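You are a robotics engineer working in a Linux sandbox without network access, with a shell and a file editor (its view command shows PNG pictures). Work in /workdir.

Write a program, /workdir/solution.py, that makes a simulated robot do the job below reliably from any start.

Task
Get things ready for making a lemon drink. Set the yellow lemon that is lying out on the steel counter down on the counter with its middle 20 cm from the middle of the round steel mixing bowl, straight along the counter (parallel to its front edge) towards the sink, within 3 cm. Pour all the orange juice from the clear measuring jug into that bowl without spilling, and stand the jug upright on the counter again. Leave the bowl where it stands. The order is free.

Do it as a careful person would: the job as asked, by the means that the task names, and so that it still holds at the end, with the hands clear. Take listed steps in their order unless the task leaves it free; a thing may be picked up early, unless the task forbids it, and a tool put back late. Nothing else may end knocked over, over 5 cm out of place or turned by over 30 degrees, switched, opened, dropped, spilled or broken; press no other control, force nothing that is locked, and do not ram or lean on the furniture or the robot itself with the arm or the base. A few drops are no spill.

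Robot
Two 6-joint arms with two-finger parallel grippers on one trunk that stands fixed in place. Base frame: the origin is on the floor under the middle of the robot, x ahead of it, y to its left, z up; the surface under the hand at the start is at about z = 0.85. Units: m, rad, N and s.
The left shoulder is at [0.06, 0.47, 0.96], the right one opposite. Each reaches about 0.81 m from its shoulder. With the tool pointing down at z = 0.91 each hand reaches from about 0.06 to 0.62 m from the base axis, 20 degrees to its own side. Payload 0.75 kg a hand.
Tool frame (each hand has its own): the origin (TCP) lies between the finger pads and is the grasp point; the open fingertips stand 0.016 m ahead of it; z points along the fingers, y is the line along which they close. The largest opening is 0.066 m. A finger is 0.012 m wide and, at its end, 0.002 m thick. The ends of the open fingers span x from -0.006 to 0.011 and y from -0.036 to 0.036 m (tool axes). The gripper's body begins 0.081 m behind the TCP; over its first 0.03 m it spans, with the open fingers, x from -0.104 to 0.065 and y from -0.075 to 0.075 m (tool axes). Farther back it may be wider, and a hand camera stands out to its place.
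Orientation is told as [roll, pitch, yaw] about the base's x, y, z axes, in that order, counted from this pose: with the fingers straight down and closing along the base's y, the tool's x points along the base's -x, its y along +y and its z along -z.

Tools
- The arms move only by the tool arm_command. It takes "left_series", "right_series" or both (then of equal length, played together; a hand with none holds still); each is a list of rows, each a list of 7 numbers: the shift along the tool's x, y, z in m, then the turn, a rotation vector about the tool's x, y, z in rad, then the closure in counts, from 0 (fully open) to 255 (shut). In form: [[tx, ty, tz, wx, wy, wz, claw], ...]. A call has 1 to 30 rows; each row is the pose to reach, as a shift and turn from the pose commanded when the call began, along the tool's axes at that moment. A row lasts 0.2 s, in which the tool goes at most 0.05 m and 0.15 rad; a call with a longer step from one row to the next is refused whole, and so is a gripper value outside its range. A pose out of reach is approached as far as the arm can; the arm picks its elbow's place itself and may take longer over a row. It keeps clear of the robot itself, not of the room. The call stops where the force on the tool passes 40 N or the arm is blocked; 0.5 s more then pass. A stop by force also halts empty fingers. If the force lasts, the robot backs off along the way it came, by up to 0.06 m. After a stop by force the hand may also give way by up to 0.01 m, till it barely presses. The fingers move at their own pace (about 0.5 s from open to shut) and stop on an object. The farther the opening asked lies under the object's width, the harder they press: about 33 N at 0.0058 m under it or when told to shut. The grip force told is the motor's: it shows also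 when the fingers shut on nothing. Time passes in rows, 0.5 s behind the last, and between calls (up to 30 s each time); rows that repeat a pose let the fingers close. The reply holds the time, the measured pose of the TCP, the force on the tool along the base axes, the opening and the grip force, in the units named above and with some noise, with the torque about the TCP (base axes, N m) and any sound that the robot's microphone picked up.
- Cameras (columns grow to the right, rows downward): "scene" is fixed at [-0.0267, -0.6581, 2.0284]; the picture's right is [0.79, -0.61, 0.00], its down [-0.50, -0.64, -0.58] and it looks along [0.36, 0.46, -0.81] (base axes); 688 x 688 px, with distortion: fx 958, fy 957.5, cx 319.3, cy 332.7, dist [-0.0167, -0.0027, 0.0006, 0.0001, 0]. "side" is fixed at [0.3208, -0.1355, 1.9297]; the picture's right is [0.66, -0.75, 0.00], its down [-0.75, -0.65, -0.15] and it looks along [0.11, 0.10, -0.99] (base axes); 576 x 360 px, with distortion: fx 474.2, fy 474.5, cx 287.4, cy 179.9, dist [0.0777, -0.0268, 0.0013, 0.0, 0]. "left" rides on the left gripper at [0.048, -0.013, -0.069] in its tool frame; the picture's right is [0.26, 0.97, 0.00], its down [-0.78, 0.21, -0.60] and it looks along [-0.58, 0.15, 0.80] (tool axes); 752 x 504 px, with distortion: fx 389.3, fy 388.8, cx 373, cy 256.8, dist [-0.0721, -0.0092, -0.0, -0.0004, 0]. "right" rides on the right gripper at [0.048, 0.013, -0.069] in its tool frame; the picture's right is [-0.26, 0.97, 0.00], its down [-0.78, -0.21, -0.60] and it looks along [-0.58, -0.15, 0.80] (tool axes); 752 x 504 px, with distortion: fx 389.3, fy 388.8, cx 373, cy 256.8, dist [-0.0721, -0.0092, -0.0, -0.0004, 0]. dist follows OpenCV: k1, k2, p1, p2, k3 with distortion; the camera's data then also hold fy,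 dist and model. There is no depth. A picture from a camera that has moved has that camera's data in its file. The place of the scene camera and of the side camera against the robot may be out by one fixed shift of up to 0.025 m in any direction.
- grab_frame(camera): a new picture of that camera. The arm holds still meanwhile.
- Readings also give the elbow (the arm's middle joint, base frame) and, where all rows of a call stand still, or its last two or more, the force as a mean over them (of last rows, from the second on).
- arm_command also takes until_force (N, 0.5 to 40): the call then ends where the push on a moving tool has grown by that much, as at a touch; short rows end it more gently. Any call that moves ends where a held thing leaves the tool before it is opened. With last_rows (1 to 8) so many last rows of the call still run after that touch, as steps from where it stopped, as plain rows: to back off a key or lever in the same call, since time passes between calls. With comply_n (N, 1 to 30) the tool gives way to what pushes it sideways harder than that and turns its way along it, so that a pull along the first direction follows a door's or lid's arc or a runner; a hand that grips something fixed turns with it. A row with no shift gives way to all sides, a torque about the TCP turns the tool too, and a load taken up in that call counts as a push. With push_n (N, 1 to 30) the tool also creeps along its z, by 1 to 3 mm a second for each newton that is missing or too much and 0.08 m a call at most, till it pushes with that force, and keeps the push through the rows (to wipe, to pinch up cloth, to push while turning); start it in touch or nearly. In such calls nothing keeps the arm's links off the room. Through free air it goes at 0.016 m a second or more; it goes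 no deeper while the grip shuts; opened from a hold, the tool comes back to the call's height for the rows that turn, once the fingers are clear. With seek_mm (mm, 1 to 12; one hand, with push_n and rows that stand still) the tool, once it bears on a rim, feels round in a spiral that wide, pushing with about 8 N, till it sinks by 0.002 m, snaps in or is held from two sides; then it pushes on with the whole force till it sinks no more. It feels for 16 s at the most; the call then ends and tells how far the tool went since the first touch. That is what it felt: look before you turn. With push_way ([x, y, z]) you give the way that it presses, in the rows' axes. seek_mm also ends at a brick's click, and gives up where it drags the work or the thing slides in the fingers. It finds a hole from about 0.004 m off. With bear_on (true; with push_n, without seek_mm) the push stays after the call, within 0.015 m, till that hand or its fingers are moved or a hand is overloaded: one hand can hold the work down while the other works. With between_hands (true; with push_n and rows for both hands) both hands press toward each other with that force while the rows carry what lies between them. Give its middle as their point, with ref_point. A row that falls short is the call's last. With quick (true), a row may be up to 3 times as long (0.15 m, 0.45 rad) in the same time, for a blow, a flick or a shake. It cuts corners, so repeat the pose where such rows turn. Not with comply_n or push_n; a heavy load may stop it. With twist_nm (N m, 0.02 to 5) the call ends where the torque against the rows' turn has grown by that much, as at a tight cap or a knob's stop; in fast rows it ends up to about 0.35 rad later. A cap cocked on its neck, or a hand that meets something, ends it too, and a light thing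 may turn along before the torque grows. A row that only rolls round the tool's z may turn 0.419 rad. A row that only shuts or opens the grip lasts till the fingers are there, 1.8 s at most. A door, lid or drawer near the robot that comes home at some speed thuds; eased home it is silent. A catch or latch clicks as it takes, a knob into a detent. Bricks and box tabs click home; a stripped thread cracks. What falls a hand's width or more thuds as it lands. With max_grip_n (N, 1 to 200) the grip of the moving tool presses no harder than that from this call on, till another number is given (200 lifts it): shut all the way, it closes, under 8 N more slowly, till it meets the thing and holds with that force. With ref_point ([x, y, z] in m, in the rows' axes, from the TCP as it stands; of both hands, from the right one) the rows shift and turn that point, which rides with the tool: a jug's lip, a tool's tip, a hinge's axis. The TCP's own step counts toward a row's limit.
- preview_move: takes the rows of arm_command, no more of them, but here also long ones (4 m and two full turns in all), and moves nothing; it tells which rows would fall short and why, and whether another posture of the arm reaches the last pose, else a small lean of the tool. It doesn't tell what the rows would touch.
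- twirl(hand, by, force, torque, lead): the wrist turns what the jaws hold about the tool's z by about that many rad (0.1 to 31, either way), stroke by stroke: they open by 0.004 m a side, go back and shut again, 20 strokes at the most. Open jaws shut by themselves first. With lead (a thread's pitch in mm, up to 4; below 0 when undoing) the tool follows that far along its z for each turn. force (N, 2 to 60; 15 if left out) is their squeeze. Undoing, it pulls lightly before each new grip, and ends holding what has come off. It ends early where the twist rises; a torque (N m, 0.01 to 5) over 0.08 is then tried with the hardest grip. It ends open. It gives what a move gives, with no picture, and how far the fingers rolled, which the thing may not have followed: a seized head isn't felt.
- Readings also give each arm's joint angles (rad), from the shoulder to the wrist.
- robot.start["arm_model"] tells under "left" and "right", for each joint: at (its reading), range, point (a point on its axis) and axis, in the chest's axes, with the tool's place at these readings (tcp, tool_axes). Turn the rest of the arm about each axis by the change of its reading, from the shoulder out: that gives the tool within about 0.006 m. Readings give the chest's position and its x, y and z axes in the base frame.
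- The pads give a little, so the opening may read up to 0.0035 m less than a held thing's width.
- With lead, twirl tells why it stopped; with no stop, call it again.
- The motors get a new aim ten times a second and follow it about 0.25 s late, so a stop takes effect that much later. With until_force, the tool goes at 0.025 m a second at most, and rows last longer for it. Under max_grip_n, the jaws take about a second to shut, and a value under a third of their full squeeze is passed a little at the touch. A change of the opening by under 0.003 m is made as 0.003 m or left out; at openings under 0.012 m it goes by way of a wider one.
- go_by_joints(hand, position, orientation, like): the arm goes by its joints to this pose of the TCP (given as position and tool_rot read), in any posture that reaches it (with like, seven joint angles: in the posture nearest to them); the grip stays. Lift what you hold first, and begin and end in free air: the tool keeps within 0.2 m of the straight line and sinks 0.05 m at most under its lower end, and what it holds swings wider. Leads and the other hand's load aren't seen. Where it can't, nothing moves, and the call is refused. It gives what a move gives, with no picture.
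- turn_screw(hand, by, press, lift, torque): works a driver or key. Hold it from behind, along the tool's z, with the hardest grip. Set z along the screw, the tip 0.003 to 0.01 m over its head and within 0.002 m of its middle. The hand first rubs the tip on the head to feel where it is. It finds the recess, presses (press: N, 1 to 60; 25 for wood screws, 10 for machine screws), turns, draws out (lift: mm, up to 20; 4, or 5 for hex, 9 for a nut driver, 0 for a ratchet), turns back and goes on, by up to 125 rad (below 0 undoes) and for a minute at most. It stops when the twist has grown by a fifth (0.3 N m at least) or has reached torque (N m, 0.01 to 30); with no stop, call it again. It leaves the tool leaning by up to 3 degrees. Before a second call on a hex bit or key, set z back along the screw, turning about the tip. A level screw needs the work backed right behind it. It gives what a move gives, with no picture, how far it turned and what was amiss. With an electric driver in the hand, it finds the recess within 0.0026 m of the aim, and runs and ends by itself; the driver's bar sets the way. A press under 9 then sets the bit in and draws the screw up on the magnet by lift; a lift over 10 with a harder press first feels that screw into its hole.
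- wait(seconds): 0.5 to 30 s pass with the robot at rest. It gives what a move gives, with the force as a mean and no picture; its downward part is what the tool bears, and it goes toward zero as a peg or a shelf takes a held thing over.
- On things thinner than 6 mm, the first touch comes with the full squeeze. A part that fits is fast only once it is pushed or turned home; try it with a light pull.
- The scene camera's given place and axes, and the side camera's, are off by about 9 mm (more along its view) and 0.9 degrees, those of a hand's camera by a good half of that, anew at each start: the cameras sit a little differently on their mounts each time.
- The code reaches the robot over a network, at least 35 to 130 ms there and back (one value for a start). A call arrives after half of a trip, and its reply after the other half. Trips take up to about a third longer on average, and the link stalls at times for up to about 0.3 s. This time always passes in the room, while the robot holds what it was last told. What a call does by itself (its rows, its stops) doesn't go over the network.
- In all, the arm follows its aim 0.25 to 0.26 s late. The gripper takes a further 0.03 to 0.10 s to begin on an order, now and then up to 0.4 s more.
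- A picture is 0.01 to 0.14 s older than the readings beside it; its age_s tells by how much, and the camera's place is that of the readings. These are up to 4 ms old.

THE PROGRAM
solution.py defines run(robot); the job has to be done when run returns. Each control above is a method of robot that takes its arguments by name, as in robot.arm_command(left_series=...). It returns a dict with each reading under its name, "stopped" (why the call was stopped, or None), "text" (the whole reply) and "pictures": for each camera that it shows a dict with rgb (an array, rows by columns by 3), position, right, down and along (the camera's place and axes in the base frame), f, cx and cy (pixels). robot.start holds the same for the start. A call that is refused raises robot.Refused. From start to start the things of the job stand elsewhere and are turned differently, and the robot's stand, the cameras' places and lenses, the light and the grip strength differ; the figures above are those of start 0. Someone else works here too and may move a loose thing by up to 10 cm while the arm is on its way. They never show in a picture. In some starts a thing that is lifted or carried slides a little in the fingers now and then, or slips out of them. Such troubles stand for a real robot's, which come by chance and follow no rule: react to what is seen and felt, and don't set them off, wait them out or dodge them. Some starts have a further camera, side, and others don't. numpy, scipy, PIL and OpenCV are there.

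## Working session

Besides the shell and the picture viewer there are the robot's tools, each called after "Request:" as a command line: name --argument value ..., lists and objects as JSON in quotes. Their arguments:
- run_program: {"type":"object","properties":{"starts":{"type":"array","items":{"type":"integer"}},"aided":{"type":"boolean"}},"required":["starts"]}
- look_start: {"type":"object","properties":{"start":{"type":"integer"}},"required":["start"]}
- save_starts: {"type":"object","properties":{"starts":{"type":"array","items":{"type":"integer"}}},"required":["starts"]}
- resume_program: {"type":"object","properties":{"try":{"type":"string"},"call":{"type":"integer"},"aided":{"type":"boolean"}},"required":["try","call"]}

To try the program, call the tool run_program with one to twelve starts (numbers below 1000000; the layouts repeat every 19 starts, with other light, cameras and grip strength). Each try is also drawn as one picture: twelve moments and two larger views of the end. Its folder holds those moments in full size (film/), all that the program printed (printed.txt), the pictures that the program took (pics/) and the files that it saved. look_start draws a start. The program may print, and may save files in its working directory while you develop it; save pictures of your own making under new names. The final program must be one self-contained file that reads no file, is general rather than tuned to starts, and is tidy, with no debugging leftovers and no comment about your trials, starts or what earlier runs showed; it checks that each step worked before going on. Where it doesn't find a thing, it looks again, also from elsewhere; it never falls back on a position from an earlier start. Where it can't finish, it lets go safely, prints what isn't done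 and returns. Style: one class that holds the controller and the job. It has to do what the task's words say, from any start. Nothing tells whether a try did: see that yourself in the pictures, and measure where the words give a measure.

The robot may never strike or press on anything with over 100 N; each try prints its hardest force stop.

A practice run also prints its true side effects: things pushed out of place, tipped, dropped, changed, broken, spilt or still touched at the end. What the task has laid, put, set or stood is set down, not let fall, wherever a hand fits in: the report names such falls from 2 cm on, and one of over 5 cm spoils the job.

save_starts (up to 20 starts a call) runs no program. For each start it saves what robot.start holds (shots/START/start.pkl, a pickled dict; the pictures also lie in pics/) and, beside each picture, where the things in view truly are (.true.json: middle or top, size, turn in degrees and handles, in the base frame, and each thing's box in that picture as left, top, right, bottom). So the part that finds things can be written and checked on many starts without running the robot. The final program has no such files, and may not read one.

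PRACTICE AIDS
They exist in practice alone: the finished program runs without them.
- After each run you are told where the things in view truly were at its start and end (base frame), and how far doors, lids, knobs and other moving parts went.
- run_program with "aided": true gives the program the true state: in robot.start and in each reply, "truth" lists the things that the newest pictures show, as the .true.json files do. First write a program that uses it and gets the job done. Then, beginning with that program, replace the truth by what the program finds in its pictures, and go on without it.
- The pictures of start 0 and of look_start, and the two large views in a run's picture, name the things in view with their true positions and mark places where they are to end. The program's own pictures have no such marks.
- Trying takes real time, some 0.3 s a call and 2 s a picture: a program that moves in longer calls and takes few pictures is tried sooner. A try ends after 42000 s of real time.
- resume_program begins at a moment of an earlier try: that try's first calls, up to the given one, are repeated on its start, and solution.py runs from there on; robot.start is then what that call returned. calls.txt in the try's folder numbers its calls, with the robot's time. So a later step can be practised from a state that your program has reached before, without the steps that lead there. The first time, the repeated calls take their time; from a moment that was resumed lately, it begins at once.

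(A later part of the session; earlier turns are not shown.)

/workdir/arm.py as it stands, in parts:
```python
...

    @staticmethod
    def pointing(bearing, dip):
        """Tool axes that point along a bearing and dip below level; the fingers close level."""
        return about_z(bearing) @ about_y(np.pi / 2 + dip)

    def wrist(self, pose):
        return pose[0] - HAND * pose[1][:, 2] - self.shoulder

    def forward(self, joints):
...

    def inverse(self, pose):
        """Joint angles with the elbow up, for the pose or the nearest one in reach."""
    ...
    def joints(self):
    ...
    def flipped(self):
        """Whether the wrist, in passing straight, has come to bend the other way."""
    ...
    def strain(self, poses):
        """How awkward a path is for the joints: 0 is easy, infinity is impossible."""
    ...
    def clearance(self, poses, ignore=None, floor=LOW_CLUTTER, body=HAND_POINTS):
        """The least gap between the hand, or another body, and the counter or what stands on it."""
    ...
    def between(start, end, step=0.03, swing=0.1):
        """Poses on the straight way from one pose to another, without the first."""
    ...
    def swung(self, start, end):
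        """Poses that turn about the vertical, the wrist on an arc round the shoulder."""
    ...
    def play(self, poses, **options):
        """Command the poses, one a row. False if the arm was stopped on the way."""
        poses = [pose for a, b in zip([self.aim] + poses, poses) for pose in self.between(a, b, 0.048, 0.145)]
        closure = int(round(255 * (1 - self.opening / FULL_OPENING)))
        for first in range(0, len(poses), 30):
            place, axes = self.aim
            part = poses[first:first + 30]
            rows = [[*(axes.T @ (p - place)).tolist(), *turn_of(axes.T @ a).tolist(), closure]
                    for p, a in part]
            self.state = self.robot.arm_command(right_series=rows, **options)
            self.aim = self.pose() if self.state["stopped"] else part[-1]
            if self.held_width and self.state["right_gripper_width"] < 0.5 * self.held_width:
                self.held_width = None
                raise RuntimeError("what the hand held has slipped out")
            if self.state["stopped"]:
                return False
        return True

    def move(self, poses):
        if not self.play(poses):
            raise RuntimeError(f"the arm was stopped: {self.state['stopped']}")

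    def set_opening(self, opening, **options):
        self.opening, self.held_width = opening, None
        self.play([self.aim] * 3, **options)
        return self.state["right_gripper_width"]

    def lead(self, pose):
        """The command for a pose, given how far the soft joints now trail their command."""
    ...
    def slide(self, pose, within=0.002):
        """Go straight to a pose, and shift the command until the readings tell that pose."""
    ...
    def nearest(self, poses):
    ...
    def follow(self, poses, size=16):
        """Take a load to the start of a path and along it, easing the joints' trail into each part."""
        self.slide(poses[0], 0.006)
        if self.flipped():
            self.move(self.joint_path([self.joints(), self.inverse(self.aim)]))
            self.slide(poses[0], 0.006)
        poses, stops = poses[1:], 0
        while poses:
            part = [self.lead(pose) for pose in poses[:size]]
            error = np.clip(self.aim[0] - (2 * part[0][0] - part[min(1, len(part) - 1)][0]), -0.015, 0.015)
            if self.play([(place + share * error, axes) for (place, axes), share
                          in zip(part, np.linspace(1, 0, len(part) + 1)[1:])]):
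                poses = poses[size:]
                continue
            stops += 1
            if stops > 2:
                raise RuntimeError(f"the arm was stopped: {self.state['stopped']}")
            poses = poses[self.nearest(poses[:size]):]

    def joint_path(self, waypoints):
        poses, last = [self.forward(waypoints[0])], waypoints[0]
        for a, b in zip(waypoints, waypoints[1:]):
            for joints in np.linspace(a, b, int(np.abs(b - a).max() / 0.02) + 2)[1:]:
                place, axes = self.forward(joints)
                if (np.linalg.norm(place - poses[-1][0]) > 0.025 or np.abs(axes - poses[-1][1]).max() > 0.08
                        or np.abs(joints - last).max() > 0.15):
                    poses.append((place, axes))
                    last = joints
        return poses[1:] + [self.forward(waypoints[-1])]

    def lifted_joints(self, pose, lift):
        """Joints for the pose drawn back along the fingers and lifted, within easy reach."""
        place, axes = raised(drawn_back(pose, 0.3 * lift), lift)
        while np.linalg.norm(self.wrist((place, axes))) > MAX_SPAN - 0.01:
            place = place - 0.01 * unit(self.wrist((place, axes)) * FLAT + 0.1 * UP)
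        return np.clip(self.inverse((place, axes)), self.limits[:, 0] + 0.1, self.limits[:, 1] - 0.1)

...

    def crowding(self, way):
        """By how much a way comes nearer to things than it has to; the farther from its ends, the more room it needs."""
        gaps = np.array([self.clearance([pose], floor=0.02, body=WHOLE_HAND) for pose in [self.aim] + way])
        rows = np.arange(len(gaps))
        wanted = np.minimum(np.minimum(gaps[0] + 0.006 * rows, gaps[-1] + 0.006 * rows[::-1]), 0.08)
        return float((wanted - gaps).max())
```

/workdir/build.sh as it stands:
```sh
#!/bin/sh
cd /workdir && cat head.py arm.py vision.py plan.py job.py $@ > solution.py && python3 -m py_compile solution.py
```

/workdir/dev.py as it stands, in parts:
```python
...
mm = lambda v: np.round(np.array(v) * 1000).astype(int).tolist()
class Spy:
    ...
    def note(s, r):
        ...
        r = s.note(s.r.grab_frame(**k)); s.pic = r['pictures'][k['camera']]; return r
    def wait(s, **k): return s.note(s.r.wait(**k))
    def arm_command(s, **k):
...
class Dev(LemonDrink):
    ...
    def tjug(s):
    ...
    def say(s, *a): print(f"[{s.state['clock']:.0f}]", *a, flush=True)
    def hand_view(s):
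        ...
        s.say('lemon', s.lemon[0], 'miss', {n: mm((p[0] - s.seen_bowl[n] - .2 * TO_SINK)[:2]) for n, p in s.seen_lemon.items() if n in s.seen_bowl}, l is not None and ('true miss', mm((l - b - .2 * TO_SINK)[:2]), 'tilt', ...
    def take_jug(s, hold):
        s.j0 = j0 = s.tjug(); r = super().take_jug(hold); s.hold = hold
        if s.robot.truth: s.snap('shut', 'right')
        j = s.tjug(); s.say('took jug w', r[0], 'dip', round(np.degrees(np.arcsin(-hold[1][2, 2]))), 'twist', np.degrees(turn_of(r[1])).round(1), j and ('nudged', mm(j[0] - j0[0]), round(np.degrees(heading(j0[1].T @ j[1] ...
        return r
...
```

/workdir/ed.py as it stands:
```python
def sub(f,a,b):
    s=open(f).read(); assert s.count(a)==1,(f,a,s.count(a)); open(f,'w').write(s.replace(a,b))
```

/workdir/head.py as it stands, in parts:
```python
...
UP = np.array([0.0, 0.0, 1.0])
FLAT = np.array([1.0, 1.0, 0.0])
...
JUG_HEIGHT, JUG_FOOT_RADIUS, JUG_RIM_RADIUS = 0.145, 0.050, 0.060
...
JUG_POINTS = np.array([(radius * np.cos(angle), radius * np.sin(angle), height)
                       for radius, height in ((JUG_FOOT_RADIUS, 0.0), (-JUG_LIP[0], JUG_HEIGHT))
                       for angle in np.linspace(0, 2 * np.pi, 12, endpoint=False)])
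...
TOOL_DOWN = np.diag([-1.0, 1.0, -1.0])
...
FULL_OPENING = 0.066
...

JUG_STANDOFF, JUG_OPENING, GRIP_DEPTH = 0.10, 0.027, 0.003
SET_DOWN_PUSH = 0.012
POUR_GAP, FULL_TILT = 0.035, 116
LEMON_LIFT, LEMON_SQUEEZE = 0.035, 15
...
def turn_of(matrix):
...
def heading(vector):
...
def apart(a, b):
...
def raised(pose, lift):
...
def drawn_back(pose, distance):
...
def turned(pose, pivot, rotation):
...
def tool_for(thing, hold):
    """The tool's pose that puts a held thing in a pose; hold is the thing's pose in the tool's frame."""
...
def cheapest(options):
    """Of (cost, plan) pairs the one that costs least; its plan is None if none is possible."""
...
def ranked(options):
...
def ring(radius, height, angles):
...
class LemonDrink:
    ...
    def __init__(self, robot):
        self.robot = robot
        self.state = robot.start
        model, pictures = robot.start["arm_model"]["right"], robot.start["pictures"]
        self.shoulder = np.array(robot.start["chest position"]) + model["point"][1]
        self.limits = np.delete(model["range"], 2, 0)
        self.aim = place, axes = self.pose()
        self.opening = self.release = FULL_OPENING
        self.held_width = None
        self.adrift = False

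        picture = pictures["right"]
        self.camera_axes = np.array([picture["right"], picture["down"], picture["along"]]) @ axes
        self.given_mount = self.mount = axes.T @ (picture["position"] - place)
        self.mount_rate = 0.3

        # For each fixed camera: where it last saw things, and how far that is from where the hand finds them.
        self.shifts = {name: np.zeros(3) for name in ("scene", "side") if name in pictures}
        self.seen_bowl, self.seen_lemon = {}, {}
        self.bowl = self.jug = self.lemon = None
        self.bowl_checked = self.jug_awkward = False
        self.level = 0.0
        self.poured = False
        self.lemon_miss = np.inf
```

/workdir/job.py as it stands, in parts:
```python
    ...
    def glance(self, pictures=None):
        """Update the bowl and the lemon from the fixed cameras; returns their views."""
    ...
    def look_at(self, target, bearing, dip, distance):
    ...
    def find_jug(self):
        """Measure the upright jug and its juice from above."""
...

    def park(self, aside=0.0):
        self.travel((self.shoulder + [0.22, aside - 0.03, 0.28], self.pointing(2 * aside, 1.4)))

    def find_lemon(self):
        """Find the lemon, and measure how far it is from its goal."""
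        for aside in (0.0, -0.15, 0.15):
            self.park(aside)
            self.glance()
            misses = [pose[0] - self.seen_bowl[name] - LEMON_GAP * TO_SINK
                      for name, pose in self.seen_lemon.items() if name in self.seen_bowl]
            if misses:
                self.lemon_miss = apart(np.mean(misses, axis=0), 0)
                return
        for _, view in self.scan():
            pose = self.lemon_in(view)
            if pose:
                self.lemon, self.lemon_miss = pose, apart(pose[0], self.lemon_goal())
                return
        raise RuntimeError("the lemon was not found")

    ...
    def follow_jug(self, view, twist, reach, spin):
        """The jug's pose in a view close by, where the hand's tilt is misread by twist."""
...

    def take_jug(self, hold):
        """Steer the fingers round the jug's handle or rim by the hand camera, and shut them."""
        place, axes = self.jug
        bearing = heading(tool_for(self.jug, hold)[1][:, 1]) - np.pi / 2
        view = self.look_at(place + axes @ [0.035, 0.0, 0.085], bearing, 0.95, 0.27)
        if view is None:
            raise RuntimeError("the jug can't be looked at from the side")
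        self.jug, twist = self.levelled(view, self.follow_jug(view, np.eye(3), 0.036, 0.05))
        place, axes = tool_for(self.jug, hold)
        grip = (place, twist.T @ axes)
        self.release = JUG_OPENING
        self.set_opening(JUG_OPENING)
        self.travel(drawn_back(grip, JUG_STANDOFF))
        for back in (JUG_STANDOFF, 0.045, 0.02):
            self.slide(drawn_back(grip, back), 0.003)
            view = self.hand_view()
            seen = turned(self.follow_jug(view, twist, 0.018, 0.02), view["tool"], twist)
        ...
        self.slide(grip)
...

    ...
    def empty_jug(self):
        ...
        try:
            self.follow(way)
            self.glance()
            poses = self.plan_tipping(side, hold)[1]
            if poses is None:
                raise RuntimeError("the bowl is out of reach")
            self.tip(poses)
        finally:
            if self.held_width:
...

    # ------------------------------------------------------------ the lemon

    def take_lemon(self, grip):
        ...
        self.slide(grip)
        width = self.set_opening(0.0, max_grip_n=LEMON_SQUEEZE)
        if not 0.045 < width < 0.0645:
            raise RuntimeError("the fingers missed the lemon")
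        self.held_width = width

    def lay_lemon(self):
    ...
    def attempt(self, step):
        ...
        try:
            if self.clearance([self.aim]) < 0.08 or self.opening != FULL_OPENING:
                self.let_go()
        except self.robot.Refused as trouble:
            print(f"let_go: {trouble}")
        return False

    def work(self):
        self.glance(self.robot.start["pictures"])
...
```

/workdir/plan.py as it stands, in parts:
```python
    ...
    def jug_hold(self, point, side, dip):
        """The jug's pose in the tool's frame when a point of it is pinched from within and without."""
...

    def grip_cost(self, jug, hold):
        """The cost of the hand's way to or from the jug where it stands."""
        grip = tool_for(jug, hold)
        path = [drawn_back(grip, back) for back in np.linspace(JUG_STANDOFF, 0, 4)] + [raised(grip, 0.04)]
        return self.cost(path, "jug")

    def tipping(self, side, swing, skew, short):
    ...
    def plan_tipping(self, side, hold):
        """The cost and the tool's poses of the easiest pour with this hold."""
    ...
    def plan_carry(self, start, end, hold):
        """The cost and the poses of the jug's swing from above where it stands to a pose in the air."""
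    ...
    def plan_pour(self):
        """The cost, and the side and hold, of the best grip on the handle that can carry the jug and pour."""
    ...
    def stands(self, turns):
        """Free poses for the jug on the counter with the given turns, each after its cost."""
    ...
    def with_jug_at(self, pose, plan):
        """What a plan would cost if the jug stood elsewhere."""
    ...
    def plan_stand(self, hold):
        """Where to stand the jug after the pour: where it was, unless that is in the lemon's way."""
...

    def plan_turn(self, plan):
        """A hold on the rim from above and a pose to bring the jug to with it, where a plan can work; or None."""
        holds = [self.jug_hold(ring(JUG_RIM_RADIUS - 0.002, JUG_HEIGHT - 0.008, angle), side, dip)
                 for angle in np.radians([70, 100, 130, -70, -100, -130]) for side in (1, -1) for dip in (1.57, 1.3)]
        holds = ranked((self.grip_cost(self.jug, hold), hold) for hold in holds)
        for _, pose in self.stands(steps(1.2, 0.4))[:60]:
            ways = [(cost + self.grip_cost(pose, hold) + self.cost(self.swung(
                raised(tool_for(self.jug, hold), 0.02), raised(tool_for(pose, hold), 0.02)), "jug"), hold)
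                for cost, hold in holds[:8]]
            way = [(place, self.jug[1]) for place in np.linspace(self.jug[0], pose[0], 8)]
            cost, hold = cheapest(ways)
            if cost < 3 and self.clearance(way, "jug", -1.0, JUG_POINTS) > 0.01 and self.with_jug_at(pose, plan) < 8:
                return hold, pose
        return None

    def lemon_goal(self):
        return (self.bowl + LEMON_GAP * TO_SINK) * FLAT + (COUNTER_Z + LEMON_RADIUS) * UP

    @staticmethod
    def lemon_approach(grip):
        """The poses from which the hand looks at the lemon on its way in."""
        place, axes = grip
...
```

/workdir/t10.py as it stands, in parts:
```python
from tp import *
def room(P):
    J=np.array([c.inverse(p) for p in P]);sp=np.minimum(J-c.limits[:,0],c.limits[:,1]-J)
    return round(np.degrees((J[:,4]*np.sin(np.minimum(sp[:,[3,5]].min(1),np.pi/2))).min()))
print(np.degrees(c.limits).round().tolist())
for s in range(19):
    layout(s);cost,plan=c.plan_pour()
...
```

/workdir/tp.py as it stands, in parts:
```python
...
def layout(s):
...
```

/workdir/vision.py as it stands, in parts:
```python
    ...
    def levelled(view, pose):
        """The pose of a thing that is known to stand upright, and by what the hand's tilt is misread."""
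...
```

```bash
cd /workdir; cat > p2.py <<'EOF'
from ed import sub
sub('head.py', """        self.held_width = None
        self.adrift = False
""", """        self.held_width = self.taken_at = None
        self.adrift = False
""")
sub('head.py', """JUG_STANDOFF, JUG_OPENING, GRIP_DEPTH = 0.10, 0.027, 0.003
""", """# What the opening reads with each thing between the fingers.
HANDLE_WIDTHS, RIM_WIDTHS, LEMON_WIDTHS = (0.006, 0.014), (0.0015, 0.008), (0.045, 0.0645)
JUG_STANDOFF, JUG_OPENING, GRIP_DEPTH = 0.10, 0.027, 0.003
""")
sub('arm.py', """            self.aim = self.pose() if self.state["stopped"] else part[-1]
            if self.held_width and self.state["right_gripper_width"] < 0.5 * self.held_width:
                self.held_width = None
                raise RuntimeError("what the hand held has slipped out")
            if self.state["stopped"]:
                return False
        return True

    def move(self, poses):
        if not self.play(poses):
            raise RuntimeError(f"the arm was stopped: {self.state['stopped']}")

    def set_opening(self, opening, **options):
        self.opening, self.held_width = opening, None
        self.play([self.aim] * 3, **options)
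        return self.state["right_gripper_width"]
""", """            followed = not self.state["stopped"] and self.is_at(part[-1], 0.08, 0.35)
            self.aim = part[-1] if followed else self.pose()
            self.adrift |= not followed
            if self.held_width and self.state["right_gripper_width"] < 0.5 * self.held_width:
                self.held_width = None
                raise RuntimeError("what the hand held has slipped out")
            if not followed:
                return False
        return True

    def move(self, poses):
        if not self.play(poses):
            raise RuntimeError(f"the arm did not get there: {self.state['stopped'] or 'it fell short'}")

    def set_opening(self, opening, **options):
        self.opening, self.held_width = opening, None
        self.play([self.aim] * 3, **options)

    def shut_on(self, name, widths, squeeze):
        self.set_opening(0.0, max_grip_n=squeeze)
        if not widths[0] < self.state["right_gripper_width"] < widths[1]:
            raise RuntimeError(f"the fingers missed the {name}")
        self.held_width, self.taken_at = self.state["right_gripper_width"], self.pose()
""")
sub('arm.py', """    @staticmethod
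    def pointing(""", """    def is_at(self, pose, distance, angle):
        place, axes = self.pose()
        return np.linalg.norm(place - pose[0]) < distance and np.linalg.norm(turn_of(axes @ pose[1].T)) < angle

    @staticmethod
    def pointing(""")
sub('arm.py', """            place, axes = self.pose()
            if np.linalg.norm(place - pose[0]) < within and np.linalg.norm(turn_of(axes @ pose[1].T)) < 10 * within:
                break
""", """            if self.is_at(pose, within, 10 * within):
                break
""")
sub('arm.py', """        if self.flipped():
            self.move(self.joint_path([self.joints(), self.inverse(self.aim)]))
            self.slide(poses[0], 0.006)
""", """        if self.flipped() or not self.is_at(poses[0], 0.03, 0.15):
            raise RuntimeError("the arm did not get to the start of its way")
""")
sub('arm.py', """                raise RuntimeError(f"the arm was stopped: {self.state['stopped']}")
            poses = poses[self""", """                raise RuntimeError("the arm is held up on its way")
            poses = poses[self""")
a = open('arm.py').read()
i, j = a.index("        return np.clip(self.inverse((place, axes)), self.limits[:, 0] + 0.1"), a.index("    def crowding(self, way):")
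a = a[:i] + '''        joints = np.maximum(self.inverse((place, axes)), [-np.inf] * 4 + [0.25, -np.inf])
        return np.clip(joints, self.limits[:, 0] + 0.1, self.limits[:, 1] - 0.1)

    def parking(self, aside=0.0):
        return self.shoulder + [0.22, aside - 0.03, 0.28], self.pointing(2 * aside, 1.4)

    def regain(self):
        """Raise the empty hand with a stiff wrist, and command it anew up there, bent the usual way."""
        place, axes = pose = self.parking()
        now, parked = self.joints(), self.inverse(pose)
        self.aim = self.forward(now)
        self.move(self.joint_path([now, now - [0, 0.3, 0, 0, 0, 0], np.r_[parked[:3], now[3:]]]))
        self.state = self.robot.go_by_joints(
            hand="right", position=place.tolist(), like=np.insert(parked, 2, 0.0).tolist(),
            orientation=Rotation.from_matrix(axes @ TOOL_DOWN).as_euler("xyz").tolist())
        self.aim, self.adrift = pose, False

    def travel(self, pose):
        """Take the empty hand to a pose by the joints, over the top where the direct way is tight."""
        if self.adrift or self.flipped():
            self.regain()
        ways = []
        for lift in (0.0, 0.06, 0.12, 0.2):
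            over = [self.lifted_joints(end, lift) for end in (self.aim, pose) if lift]
            way = self.joint_path([self.inverse(self.aim), *over, self.inverse(pose)])
            ways.append((lift + 20 * self.crowding(way), way))
        self.move(cheapest(ways)[1])

''' + a[j:]
open('arm.py', 'w').write(a)

# planning
a = open('plan.py').read()
i, j = a.index("    def plan_turn(self, plan):"), a.index("    def lemon_goal(self):")
a = a[:i] + '''    def plan_turn(self, plan):
        """A hold on the rim from above, and a pose to turn the jug to with it so that a plan gets easy."""
        holds = [self.jug_hold(ring(JUG_RIM_RADIUS - 0.002, JUG_HEIGHT - 0.008, angle), side, dip)
                 for angle in np.radians([70, 100, 130, -70, -100, -130]) for side in (1, -1) for dip in (1.57, 1.3)]
        holds = ranked((self.grip_cost(self.jug, hold), hold) for hold in holds)[:8]
        best = (np.inf, None)
        for cost, pose in self.stands((0.4, -0.4, 0.8, -0.8, 1.2, -1.2))[:60]:
            way = [(place, self.jug[1]) for place in np.linspace(self.jug[0], pose[0], 8)]
            if cost > best[0] or self.clearance(way, "jug", -1.0, JUG_POINTS) < 0.01:
                continue
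            handling, hold = cheapest(
                (taking + self.grip_cost(pose, hold) + self.cost(self.low_swing(
                    tool_for(self.jug, hold), tool_for(pose, hold)), "jug"), hold) for taking, hold in holds)
            if cost + handling < best[0]:
                best = cheapest([best, (cost + handling + self.with_jug_at(pose, plan), (hold, pose))])
        return best[1]

    def low_swing(self, start, end):
        return self.swung(raised(start, 0.02), raised(end, 0.02))

''' + a[j:]
open('plan.py', 'w').write(a)

# job
a = open('job.py').read()
i, j = a.index("    def park(self, aside=0.0):"), a.index("    def find_lemon(self):")
a = a[:i] + '''    def park(self, aside=0.0):
        self.travel(self.parking(aside))

''' + a[j:]
i, j = a.index("    def take_jug(self, hold):"), a.index("    # ------------------------------------------------------------ the lemon")
a = a[:i] + '''    def take_jug(self, hold, widths):
        """Steer the fingers round the jug's handle or rim by the hand camera, and shut them.

        Returns by what the hand's tilt is misread there.
        """
        place, axes = self.jug
        bearing = heading(tool_for(self.jug, hold)[1][:, 1]) - np.pi / 2
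        view = self.look_at(place + axes @ [0.035, 0.0, 0.085], bearing, 0.95, 0.27)
        if view is None:
            raise RuntimeError("the jug can't be looked at from the side")
        self.jug, twist = self.levelled(view, self.follow_jug(view, np.eye(3), 0.036, 0.05))
        grip = self.jug_grip(self.jug, hold, twist)
        if self.strain(self.jug_approach(grip)) == np.inf:
            self.jug_awkward = True
            raise RuntimeError("the jug stands awkwardly for the wrist")
        self.release = JUG_OPENING
        self.set_opening(JUG_OPENING)
        self.travel(drawn_back(grip, JUG_STANDOFF))
        for back in (JUG_STANDOFF, 0.045, 0.02):
            self.slide(drawn_back(grip, back), 0.003)
            view = self.hand_view()
            seen = turned(self.follow_jug(view, twist, 0.018, 0.02), view["tool"], twist)
            shift = tool_for(seen, hold)[0] - grip[0]
            self.jug, grip = (self.jug[0] + shift, self.jug[1]), (grip[0] + shift, grip[1])
        self.slide(grip)
        self.shut_on("jug", widths, 200)
        return twist

    @staticmethod
    def jug_grip(jug, hold, twist):
        """The tool's pose as it will be read when it holds the jug in a pose."""
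        place, axes = tool_for(jug, hold)
        return place, twist.T @ axes

    def set_down(self, pose):
        """Lower the load to a pose with a light push on the counter, take the push off, and let go."""
        self.move(self.between(self.aim, raised(pose, 0.025), 0.012))
        place, axes = self.lead(pose)
        self.play(self.between(self.aim, (place * FLAT + (pose[0][2] - SET_DOWN_PUSH) * UP, axes), 0.004))
        self.play([raised(self.aim, self.pose()[0][2] - self.aim[0][2])])
        self.let_go()

    def let_go(self):
        """Open the fingers as far as there is room, and draw them back."""
        self.set_opening(self.release)
        self.play(self.between(self.aim, drawn_back(self.aim, 0.09), 0.015))
        self.release = FULL_OPENING
        self.set_opening(FULL_OPENING)

    def tip(self, poses):
        """Tip the jug along the poses, let it drain, and right it again whatever happens."""
        try:
            self.follow(poses, 8)
            self.state = self.robot.wait(seconds=4)
        finally:
            if self.held_width:
                self.follow([raised(pose, 0.02) for pose in poses[:self.nearest(poses) + 1:3][::-1]], 6)

    def stand_jug(self, hold, twist):
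        """Bring the jug back from the air and stand it on the counter."""
        self.glance()
        stand = self.plan_stand(hold)
        grip = self.jug_grip(stand, hold, twist)
        way = self.plan_carry(grip, self.pose(), hold)[1] or self.swung(raised(grip, 0.12), self.pose())
        self.follow(way[::-1])
        self.set_down(grip)
        self.jug = stand

    def turn_jug(self, plan):
        """Take the jug by its rim and stand it so that a plan can work."""
        way = self.plan_turn(plan)
        if way is None:
            raise RuntimeError("the jug stands where the arm can't work with it")
        hold, stand = way
        grip = self.jug_grip(stand, hold, self.take_jug(hold, RIM_WIDTHS))
        self.follow(self.low_swing(self.taken_at, grip))
        self.set_down(grip)
        self.jug, self.jug_awkward = stand, False
        self.find_jug()

    def empty_jug(self):
        plan = self.plan_pour()[1]
        if plan is None:
            raise RuntimeError("no grip on the handle reaches the bowl")
        side, hold = plan
        twist = self.take_jug(hold, HANDLE_WIDTHS)
        poses = self.plan_tipping(side, hold)[1]
        way = poses and self.plan_carry(self.taken_at, poses[0], hold)[1]
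        if not way:
            self.jug_awkward = True
            raise RuntimeError("there is no free way from the jug to the bowl")
        self.follow(way)
        self.glance()
        poses = self.plan_tipping(side, hold)[1]
        if poses is None:
            raise RuntimeError("the bowl is out of reach")
        self.tip(poses)
        self.stand_jug(hold, twist)

    def pour_juice(self):
        self.find_jug()
        if self.level > 0 and (self.jug_awkward or self.plan_pour()[1] is None):
            self.turn_jug(self.plan_pour)
        if self.level > 0:
            self.empty_jug()
            self.find_jug()
        self.poured = self.level == 0

''' + a[j:]
open('job.py', 'w').write(a)
sub('job.py', """        width = self.set_opening(0.0, max_grip_n=LEMON_SQUEEZE)
        if not 0.045 < width < 0.0645:
            raise RuntimeError("the fingers missed the lemon")
        self.held_width = width
""", """        self.shut_on("lemon", LEMON_WIDTHS, LEMON_SQUEEZE)
""")
sub('job.py', """        try:
            self.follow(way)
        finally:
            if self.held_width:
                place, axes = self.pose()
                self.set_down(lay if apart(place, lay[0]) < 0.03 else (place * FLAT + lay[0][2] * UP, axes))
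""", """        self.follow(way)
        self.set_down(lay)
""")
sub('job.py', """        try:
            if self.clearance([self.aim]) < 0.08 or self.opening != FULL_OPENING:
                self.let_go()
        except self.robot.Refused as trouble:
            print(f"let_go: {trouble}")
        return False
""", """        for remedy in (self.put_back, self.put_back, self.let_go):
            if self.held_width or (remedy == self.let_go and self.engaged()):
                pass
        return False
""")
sub('plan.py', """    def grip_cost(self, jug, hold):
        \"\"\"The cost of the hand's way to or from the jug where it stands.\"\"\"
        grip = tool_for(jug, hold)
        path = [drawn_back(grip, back) for back in np.linspace(JUG_STANDOFF, 0, 4)] + [raised(grip, 0.04)]
        return self.cost(path, "jug")
""", """    @staticmethod
    def jug_approach(grip):
        return [drawn_back(grip, back) for back in np.linspace(JUG_STANDOFF, 0, 4)] + [raised(grip, 0.04)]

    def grip_cost(self, jug, hold):
        \"\"\"The cost of the hand's way to or from the jug where it stands.\"\"\"
        return self.cost(self.jug_approach(tool_for(jug, hold)), "jug")
""")
EOF
python3 p2.py; grep -n "def attempt" -A 32 job.py
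```

```text
270:    def attempt(self, step):
271-        """Run a step; if it fails, say why and free the hand. True if it ran to its end."""
272-        try:
273-            step()
274-            return True
275-        except (RuntimeError, self.robot.Refused) as trouble:
276-            print(f"{step.__name__}: {trouble}")
277-        for remedy in (self.put_back, self.put_back, self.let_go):
278-            if self.held_width or (remedy == self.let_go and self.engaged()):
279-                pass
280-        return False
281-
282-    def work(self):
283-        self.glance(self.robot.start["pictures"])
284-        for _ in range(ROUNDS):
285-            if not self.bowl_checked and not self.attempt(self.find_bowl):
286-                continue
287-            if not self.poured:
288-                self.attempt(self.pour_juice)
289-            self.attempt(self.lay_lemon)
290-            if self.poured and self.lemon_miss < LEMON_TOLERANCE / 2:
291-                break
292-        self.attempt(self.park)
293-        if not self.poured:
294-            print("Not done: the jug was not seen standing upright and empty.")
295-        if self.lemon_miss > LEMON_TOLERANCE:
296-            print("Not done: the lemon was not seen at its place beside the bowl.")
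297-
298-
299-def run(robot):
300-    LemonDrink(robot).work()
```

```bash
cd /workdir; cat > p3.py <<'EOF'
from ed import sub
a = open('job.py').read()
i, j = a.index("    def attempt(self, step):"), a.index("    def work(self):")
a = a[:i] + '''    def succeeds(self, step):
        try:
            step()
        except (RuntimeError, self.robot.Refused) as trouble:
            print(f"{step.__name__}: {trouble}")
            return False
        return True

    def attempt(self, step):
        """Run a step, and free the hand if it fails. True if it ran to its end."""
        if self.succeeds(step):
            return True
        if self.held_width:
            free = any(self.succeeds(self.put_back) for _ in range(3))
        else:
            free = self.opening == FULL_OPENING and self.clearance([self.aim]) > 0.08
        if not free:
            self.succeeds(self.let_go)
        return False

''' + a[j:]
open('job.py', 'w').write(a)
# move the load handling to the arm's part
a = open('job.py').read()
i, j = a.index("    def set_down(self, pose):"), a.index("    def tip(self, poses):")
part = a[i:j]; a = a[:i] + a[j:]; open('job.py', 'w').write(a)
part += '''    def put_back(self):
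        """Set the load down where it was taken, coming at the height that it has."""
        self.move(self.swung(self.aim, raised(self.taken_at, self.aim[0][2] - self.taken_at[0][2])))
        self.set_down(self.taken_at)

'''
sub('arm.py', "    def joint_path(self, waypoints):", part + "    def joint_path(self, waypoints):")
sub('dev.py', """    def take_jug(s, hold):
        s.j0 = j0 = s.tjug(); r = super().take_jug(hold); s.hold = hold""", """    def regain(s):
        s.say('REGAIN', np.degrees(s.joints()).round()); super().regain(); s.say('regained', np.degrees(s.joints()).round(), mm(s.aim[0] - s.pose()[0]))
    def take_jug(s, hold, widths):
        s.j0 = j0 = s.tjug(); r = super().take_jug(hold, widths); s.hold = hold""")
sub('dev.py', "s.say('took jug w', r[0],", "s.say('took jug w', s.held_width, 'q', np.degrees(s.joints()[3:]).round(),")
sub('dev.py', "np.degrees(turn_of(r[1])).round(1)", "np.degrees(turn_of(r)).round(1)")
sub('dev.py', "    def wait(s, **k)", "    def go_by_joints(s, **k): return s.note(s.r.go_by_joints(**k))\n    def wait(s, **k)")
open('t11.py','w').write('''from tp import *
for s in range(19):
    layout(s);t=time.time();w=c.plan_turn(c.plan_pour)
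    if w is None: print(s,'none');continue
    hold,pose=w;print(s,mm(pose[0]-c.jug[0]),round(heading(c.jug[1].T@pose[1][:,0]),1),'grip',round(c.grip_cost(c.jug,hold),1),round(c.grip_cost(pose,hold),1),'pour',round(c.with_jug_at(pose,c.plan_pour),1),'t',round(time.time()-t,1))
''')
EOF
python3 p3.py; python3 t11.py
```

```text
0 [0, 0, 0] 0.4 grip 0.0 0.0 pour 2.2 t 6.7
1 [0, 0, 0] -0.4 grip 0.0 0.0 pour 3.1 t 14.2
2 [0, 0, 0] -0.4 grip 0.0 0.0 pour 0.9 t 0.4
3 [0, 0, 0] -0.4 grip 0.0 0.0 pour 1.7 t 4.2
4 [0, 0, 0] 0.4 grip 0.0 0.0 pour 0.7 t 0.2
5 [0, 0, 0] -0.4 grip 0.0 0.0 pour 4.3 t 29.0
6 [0, 0, 0] -0.4 grip 0.0 0.0 pour 3.5 t 27.3
7 [0, 0, 0] 0.4 grip 0.0 0.0 pour 3.0 t 14.0
8 [0, 0, 0] 0.4 grip 0.0 0.0 pour 0.7 t 0.2
9 [0, 0, 0] 0.4 grip 0.0 0.0 pour 5.6 t 34.7
10 [0, 0, 0] 0.4 grip 0.0 0.0 pour 2.7 t 8.4
11 [0, 0, 0] -0.4 grip 0.0 0.0 pour 1.5 t 4.2
12 [0, 0, 0] -0.4 grip 0.0 0.0 pour 2.9 t 16.6
13 [0, 0, 0] 0.4 grip 0.0 0.0 pour 0.7 t 0.2
14 [0, 0, 0] -0.4 grip 0.0 0.0 pour 0.9 t 0.7
15 [0, 0, 0] 0.4 grip 0.0 0.0 pour 2.4 t 13.3
16 [0, 0, 0] 0.4 grip 0.0 0.0 pour 4.4 t 32.1
17 [0, 0, 0] -0.4 grip 0.0 0.0 pour 0.9 t 0.5
18 [0, 0, 0] -0.4 grip 0.0 0.0 pour 1.9 t 3.7
```

```bash
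cd /workdir; ./build.sh dev.py && echo ok
```

```text
ok
```

Request:
run_program --starts '[33,51,52]' --aided true

```text
start 33: the program ran to its end; ended at 215 s after 137 calls; force stops 0; side effects: none; picture: runs/014_start33/film.png
truly, at the start (base frame, m): lemon middle [0.435, -0.147, 0.878], turned -115.0 degrees; steel counter top top [0.675, -0.43, 0.85], turned -90.0 degrees; printed measuring jug middle [0.422, -0.371, 0.922], turned 122.0 degrees; steel mixing bowl middle [0.506, 0.096, 0.912], turned -90.0 degrees
truly, at the end (base frame, m): lemon middle [0.515, -0.107, 0.878], turned -137.0 degrees; steel counter top top [0.675, -0.43, 0.85], turned -90.0 degrees; printed measuring jug middle [0.426, -0.376, 0.922], turned 95.0 degrees; steel mixing bowl middle [0.506, 0.096, 0.912], turned -90.0 degrees
truly, parts that move: fridge power switch turns from -9 (shut) to 9 (open) degrees: 9 at the start, 9 to 9 on the way, 9 at the end; kitchen scale tare button slides from 0 (shut) to 2 (open) mm: -0 at the start, -0 to -0 on the way, -0 at the end; first fridge door turns from 0 (shut) to 105 (open) degrees: 0 at the start, 0 to 0 on the way, 0 at the end; fridge thermostat dial turns from -60 (shut) to 60 (open) degrees: 0 at the start, 0 to 0 on the way, 0 at the end
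.4  1.1]
[76]   track filled_jug_shape #12 rate 0.41 shift [-1, -21, -11] rot [-2.7 -1.7  0.3]
[80]   track filled_jug_shape #13 rate 0.40 shift [-9, 2, 5] rot [-0.2  2.9 -0.2]
[84]   track filled_jug_shape #14 rate 0.49 shift [-7, 1, -1] rot [-0.8  3.3  0.2]
[87]   pre-shut jug [0, 0, 0] 0 handle in read tool [95, 25, 35]
[88] took jug w 0.0038 q [-5. 71. 92.] dip 90 twist [4.  4.4 0. ] ('nudged', [0, 0, 0], 0)
[97]   down printed measuring jug [0.432, -0.367, 0.923] tilt 0 foot 0.85 trail [0, -1, 0]
[101]   free [([0.515, -0.107, 0.878], -137.0, 0), ([0.432, -0.367, 0.922], 98.0, 0)]
[107]   jug_in #19 match 0.50 juice 0.54
[107] jug [ 0.44  -0.38   0.849] 99 level 0.028 ('err', [6, 0, -1], 1)
[111]   track filled_jug_shape #20 rate 0.48 shift [12, -9, 17] rot [-5.1 -4.1  1.7]
[118]   track filled_jug_shape #21 rate 0.29 shift [-2, 25, -2] rot [ 1.5  1.2 -0.8]
[122]   track filled_jug_shape #22 rate 0.40 shift [-3, -1, -6] rot [1.1 1.8 0. ]
[126]   track filled_jug_shape #23 rate 0.39 shift [-4, -1, -3] rot [1.1 2.1 0. ]
[129]   pre-shut jug [0, 0, 0] 0 handle in read tool [7, -25, -2]
[131] took jug w 0.0066 q [-109.   34.  125.] dip 32 twist [5.1 4.2 0. ] ('nudged', [2, 1, 1], 0)
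[141]    staged tilt 11 read 0 centre true-read [1, -18, -10] gap (41, 'lipz', 153, 'lip', [-101, -123]) trail [1, 3, 10] F 19 w 0.0063
[141] tip span 0.574 bowl [0.503 0.1   0.85 ]
[150]    tip tilt 58 read 51 centre true-read [-5, -17, 11] gap (58, 'lipz', 108, 'lip', [-33, -7]) trail [1, -2, 11] F 14 w 0.0059
[156]    tip tilt 81 read 75 centre true-read [-1, -19, 20] gap (68, 'lipz', 68, 'lip', [-35, -10]) trail [1, -3, 4] F 3 w 0.0056
[163]    tip tilt 104 read 99 centre true-read [4, -22, 27] gap (94, 'lipz', 56, 'lip', [-30, -12]) trail [1, -4, 7] F 26 w 0.0056
[178]    tip tilt 102 read 96 centre true-read [3, -23, 26] gap (107, 'lipz', 75, 'lip', [-34, -13]) trail [-9, -7, 29] F 29 w 0.0056
[183]    tip tilt 47 read 39 centre true-read [-4, -18, 6] gap (71, 'lipz', 150, 'lip', [-45, -25]) trail [-6, -8, 27] F 30 w 0.0056
[185] stand shift [0, 0, 0] 0
[200]   down printed measuring jug [0.425, -0.369, 0.929] tilt 10 foot 0.842 trail [0, -1, 0]
[204]   free [([0.515, -0.107, 0.878], -137.0, 0), ([0.426, -0.376, 0.922], 95.0, 0)]
[208]   jug_in #36 match 0.48 juice 0.00
[208] jug [ 0.434 -0.39   0.848] 96 level 0.0 ('err', [7, 0, -2], 1)
[212] lemon [ 0.509 -0.103  0.879] miss {'scene': [7, -5], 'side': [5, -2]} ('true miss', [9, -3], 'tilt', 0)
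[215] END fmax 33 cpu 46

start 51: the program ran to its end; ended at 204 s after 133 calls; force stops 0; side effects: none; picture: runs/014_start51/film.png
truly, at the start (base frame, m): lemon middle [0.392, -0.129, 0.878], turned -69.0 degrees; steel counter top top [0.625, -0.43, 0.85], turned -90.0 degrees; printed measuring jug middle [0.492, -0.309, 0.922], turned -71.0 degrees; steel mixing bowl middle [0.466, 0.1, 0.912], turned -90.0 degrees; nail brush middle [0.56, -0.5, 0.867], turned -102.0 degrees; scouring pad middle [0.6, 0.37, 0.855]
truly, at the end (base frame, m): lemon middle [0.467, -0.097, 0.878], turned -135.0 degrees; steel counter top top [0.625, -0.43, 0.85], turned -90.0 degrees; printed measuring jug middle [0.462, -0.344, 0.922], turned -89.0 degrees; steel mixing bowl middle [0.466, 0.1, 0.912], turned -90.0 degrees; scouring pad middle [0.6, 0.37, 0.855]
truly, parts that move: kitchen scale tare button slides from 0 (shut) to 2 (open) mm: -0 at the start, -0 to -0 on the way, -0 at the end; first fridge door turns from 0 (shut) to 105 (open) degrees: 0 at the start, 0 to 0 on the way, 0 at the end
92, -0.129, 0.878], -69.0, 0), ([0.488, -0.303, 0.922], -88.0, 0)]
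[59]   jug_in #10 match 0.51 juice 0.49
[59] jug [ 0.492 -0.293  0.852] -93 level 0.026 ('err', [4, -3, 2], -5)
[63]   track filled_jug_shape #11 rate 0.38 shift [-2, 12, 6] rot [ 2.6 -0.7  0.7]
[70]   track filled_jug_shape #12 rate 0.45 shift [-9, 11, -2] rot [1.8 1.4 0.7]
[76]   track filled_jug_shape #13 rate 0.40 shift [0, 3, 1] rot [1.7 0.4 0.4]
[79]   track filled_jug_shape #14 rate 0.40 shift [0, 3, 2] rot [ 2.  -0.5 -0.1]
[82]   pre-shut jug [2, 0, 0] 0 handle in read tool [-11, -7, 9]
[84] took jug w 0.0097 q [-123.   22.  141.] dip 32 twist [-2.7  0.7  0. ] ('nudged', [3, 0, 1], 0)
[92]    staged tilt 7 read 2 centre true-read [6, -3, -9] gap (36, 'lipz', 170, 'lip', [-64, -137]) trail [1, 3, 9] F 19 w 0.0093
[92] tip span 0.569 bowl [0.475 0.099 0.85 ]
[101]    tip tilt 57 read 52 centre true-read [14, -11, -5] gap (54, 'lipz', 93, 'lip', [40, -33]) trail [-4, -1, 11] F 8 w 0.0093
[107]    tip tilt 81 read 75 centre true-read [16, -12, 1] gap (43, 'lipz', 40, 'lip', [41, -37]) trail [-7, -11, 36] F 26 w 0.0093
[114]    tip tilt 105 read 99 centre true-read [15, -12, 4] gap (72, 'lipz', 43, 'lip', [43, -40]) trail [-1, -2, 5] F 4 w 0.0092
[127]    tip tilt 102 read 97 centre true-read [15, -12, 4] gap (75, 'lipz', 47, 'lip', [42, -36]) trail [-5, -15, 38] F 11 w 0.0092
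[133]    tip tilt 44 read 39 centre true-read [10, -8, -7] gap (50, 'lipz', 125, 'lip', [24, -45]) trail [-8, -9, 35] F 30 w 0.0092
[134] stand shift [-32, -39, 0] 0
[148]   down printed measuring jug [0.462, -0.344, 0.923] tilt 0 foot 0.85 trail [-2, 1, 0]
[153]   free [([0.392, -0.129, 0.878], -69.0, 0), ([0.462, -0.344, 0.922], -89.0, 0)]
[157]   jug_in #27 match 0.46 juice 0.00
[157] jug [ 0.463 -0.335  0.852] -94 level 0.0 ('err', [1, -5, 3], -5)
[162] lemon [ 0.404 -0.135  0.879] miss {'scene': [-69, -34], 'side': [-73, -32]} ('true miss', [-74, -29], 'tilt', 0)
[162] take lemon bearing -253 dip 75
[170]   lemon_near #28 ([-8, 8, -7], 100, 0.37)
[172]   lemon_near #29 ([-2, -1, 4], 111, 0.28)
[174]   lemon_near #30 ([-1, 1, 0], 111, 0.25)
[179] took lemon w 0.0522 12.7 ('nudged', [1, 0, 1], 'tcp-lemon', [-2, 3, -3])
[190]   down lemon [0.466, -0.098, 0.879] tilt 4 foot 0.847 trail [-3, 0, 1]
[195]   free [([0.467, -0.097, 0.878], -135.0, 0), ([0.462, -0.344, 0.922], -89.0, 0)]
[201] lemon [ 0.462 -0.092  0.879] miss {'scene': [-1, 0], 'side': [-1, 1]} ('true miss', [1, 3], 'tilt', 0)
[204] END fmax 30 cpu 40

start 52: the program ran to its end; ended at 223 s after 142 calls; force stops 0; side effects: none; picture: runs/014_start52/film.png
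truly, at the start (base frame, m): lemon middle [0.435, -0.147, 0.878], turned -115.0 degrees; steel counter top top [0.675, -0.43, 0.85], turned -90.0 degrees; printed measuring jug middle [0.422, -0.371, 0.922], turned 122.0 degrees; steel mixing bowl middle [0.506, 0.096, 0.912], turned -90.0 degrees
truly, at the end (base frame, m): lemon middle [0.501, -0.104, 0.878], turned -124.0 degrees; steel counter top top [0.675, -0.43, 0.85], turned -90.0 degrees; printed measuring jug middle [0.43, -0.368, 0.922], turned 88.0 degrees; steel mixing bowl middle [0.506, 0.096, 0.912], turned -90.0 degrees
truly, parts that move: fridge power switch turns from -9 (shut) to 9 (open) degrees: 9 at the start, 9 to 9 on the way, 9 at the end; kitchen scale tare button slides from 0 (shut) to 2 (open) mm: -0 at the start, -0 to -0 on the way, -0 at the end; first fridge door turns from 0 (shut) to 105 (open) degrees: 0 at the start, 0 to 0 on the way, 0 at the end; fridge thermostat dial turns from -60 (shut) to 60 (open) degrees: 0 at the start, 0 to 0 on the way, 0 at the end
3.9 -4.3  0.7]
[83]   track filled_jug_shape #12 rate 0.42 shift [-3, -20, -10] rot [-1.9 -2.2 -0.2]
[87]   track filled_jug_shape #13 rate 0.36 shift [5, -7, -11] rot [-1.7 -1.6  0.8]
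[91]   track filled_jug_shape #14 rate 0.35 shift [0, -4, 9] rot [-0.9 -1.  -0.5]
[94]   pre-shut jug [0, 0, 0] 0 handle in read tool [100, 29, 19]
[96] took jug w 0.0025 q [-5. 68. 91.] dip 90 twist [3.9 4.3 0. ] ('nudged', [-1, -10, 0], -10)
[104]   down printed measuring jug [0.432, -0.369, 0.925] tilt 3 foot 0.848 trail [0, 0, 0]
[109]   free [([0.501, -0.104, 0.878], -124.0, 25), ([0.429, -0.367, 0.922], 86.0, 0)]
[115]   jug_in #19 match 0.47 juice 0.57
[115] jug [ 0.434 -0.38   0.849] 87 level 0.0305 ('err', [6, 0, 0], 1)
[119]   track filled_jug_shape #20 rate 0.42 shift [18, 0, 24] rot [-4.6 -4.4  3.1]
[125]   track filled_jug_shape #21 rate 0.30 shift [-5, 17, -4] rot [0.5 0.8 0.2]
[130]   track filled_jug_shape #22 rate 0.36 shift [0, -3, -2] rot [ 0.9  1.2 -1.1]
[133]   track filled_jug_shape #23 rate 0.34 shift [-5, -1, -2] rot [0.1 1.6 0.3]
[136]   pre-shut jug [0, 0, 0] 0 handle in read tool [5, -27, 3]
[137] took jug w 0.0084 q [-98.  43. 124.] dip 32 twist [4.5 4.5 0. ] ('nudged', [2, 3, 1], 0)
[148]    staged tilt 12 read 1 centre true-read [2, -11, -11] gap (39, 'lipz', 153, 'lip', [-100, -116]) trail [1, 3, 9] F 20 w 0.0084
[148] tip span 0.574 bowl [0.502 0.101 0.85 ]
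[157]    tip tilt 62 read 50 centre true-read [-2, -7, 12] gap (65, 'lipz', 103, 'lip', [-36, 4]) trail [1, -2, 12] F 26 w 0.0084
[163]    tip tilt 86 read 74 centre true-read [3, -9, 22] gap (71, 'lipz', 62, 'lip', [-38, 3]) trail [1, -2, 3] F 8 w 0.0081
[170]    tip tilt 109 read 98 centre true-read [9, -14, 30] gap (95, 'lipz', 54, 'lip', [-36, 1]) trail [1, -3, 8] F 27 w 0.0081
[185]    tip tilt 105 read 95 centre true-read [9, -16, 28] gap (111, 'lipz', 76, 'lip', [-33, -3]) trail [-9, -7, 29] F 30 w 0.0081
[191]    tip tilt 48 read 39 centre true-read [-1, -10, 9] gap (76, 'lipz', 153, 'lip', [-42, -15]) trail [-6, -9, 26] F 30 w 0.0081
[192] stand shift [0, 0, 0] 0
[208]   down printed measuring jug [0.431, -0.365, 0.923] tilt 2 foot 0.848 trail [-1, 0, 1]
[212]   free [([0.501, -0.104, 0.878], -124.0, 25), ([0.43, -0.368, 0.922], 88.0, 0)]
[216]   jug_in #36 match 0.44 juice 0.00
[216] jug [ 0.437 -0.38   0.849] 90 level 0.0 ('err', [7, 2, 0], 2)
[221] lemon [ 0.497 -0.101  0.879] miss {'scene': [-3, -2], 'side': [-5, -2]} ('true miss', [-5, 0], 'tilt', 25)
[223] END fmax 30 cpu 46
```

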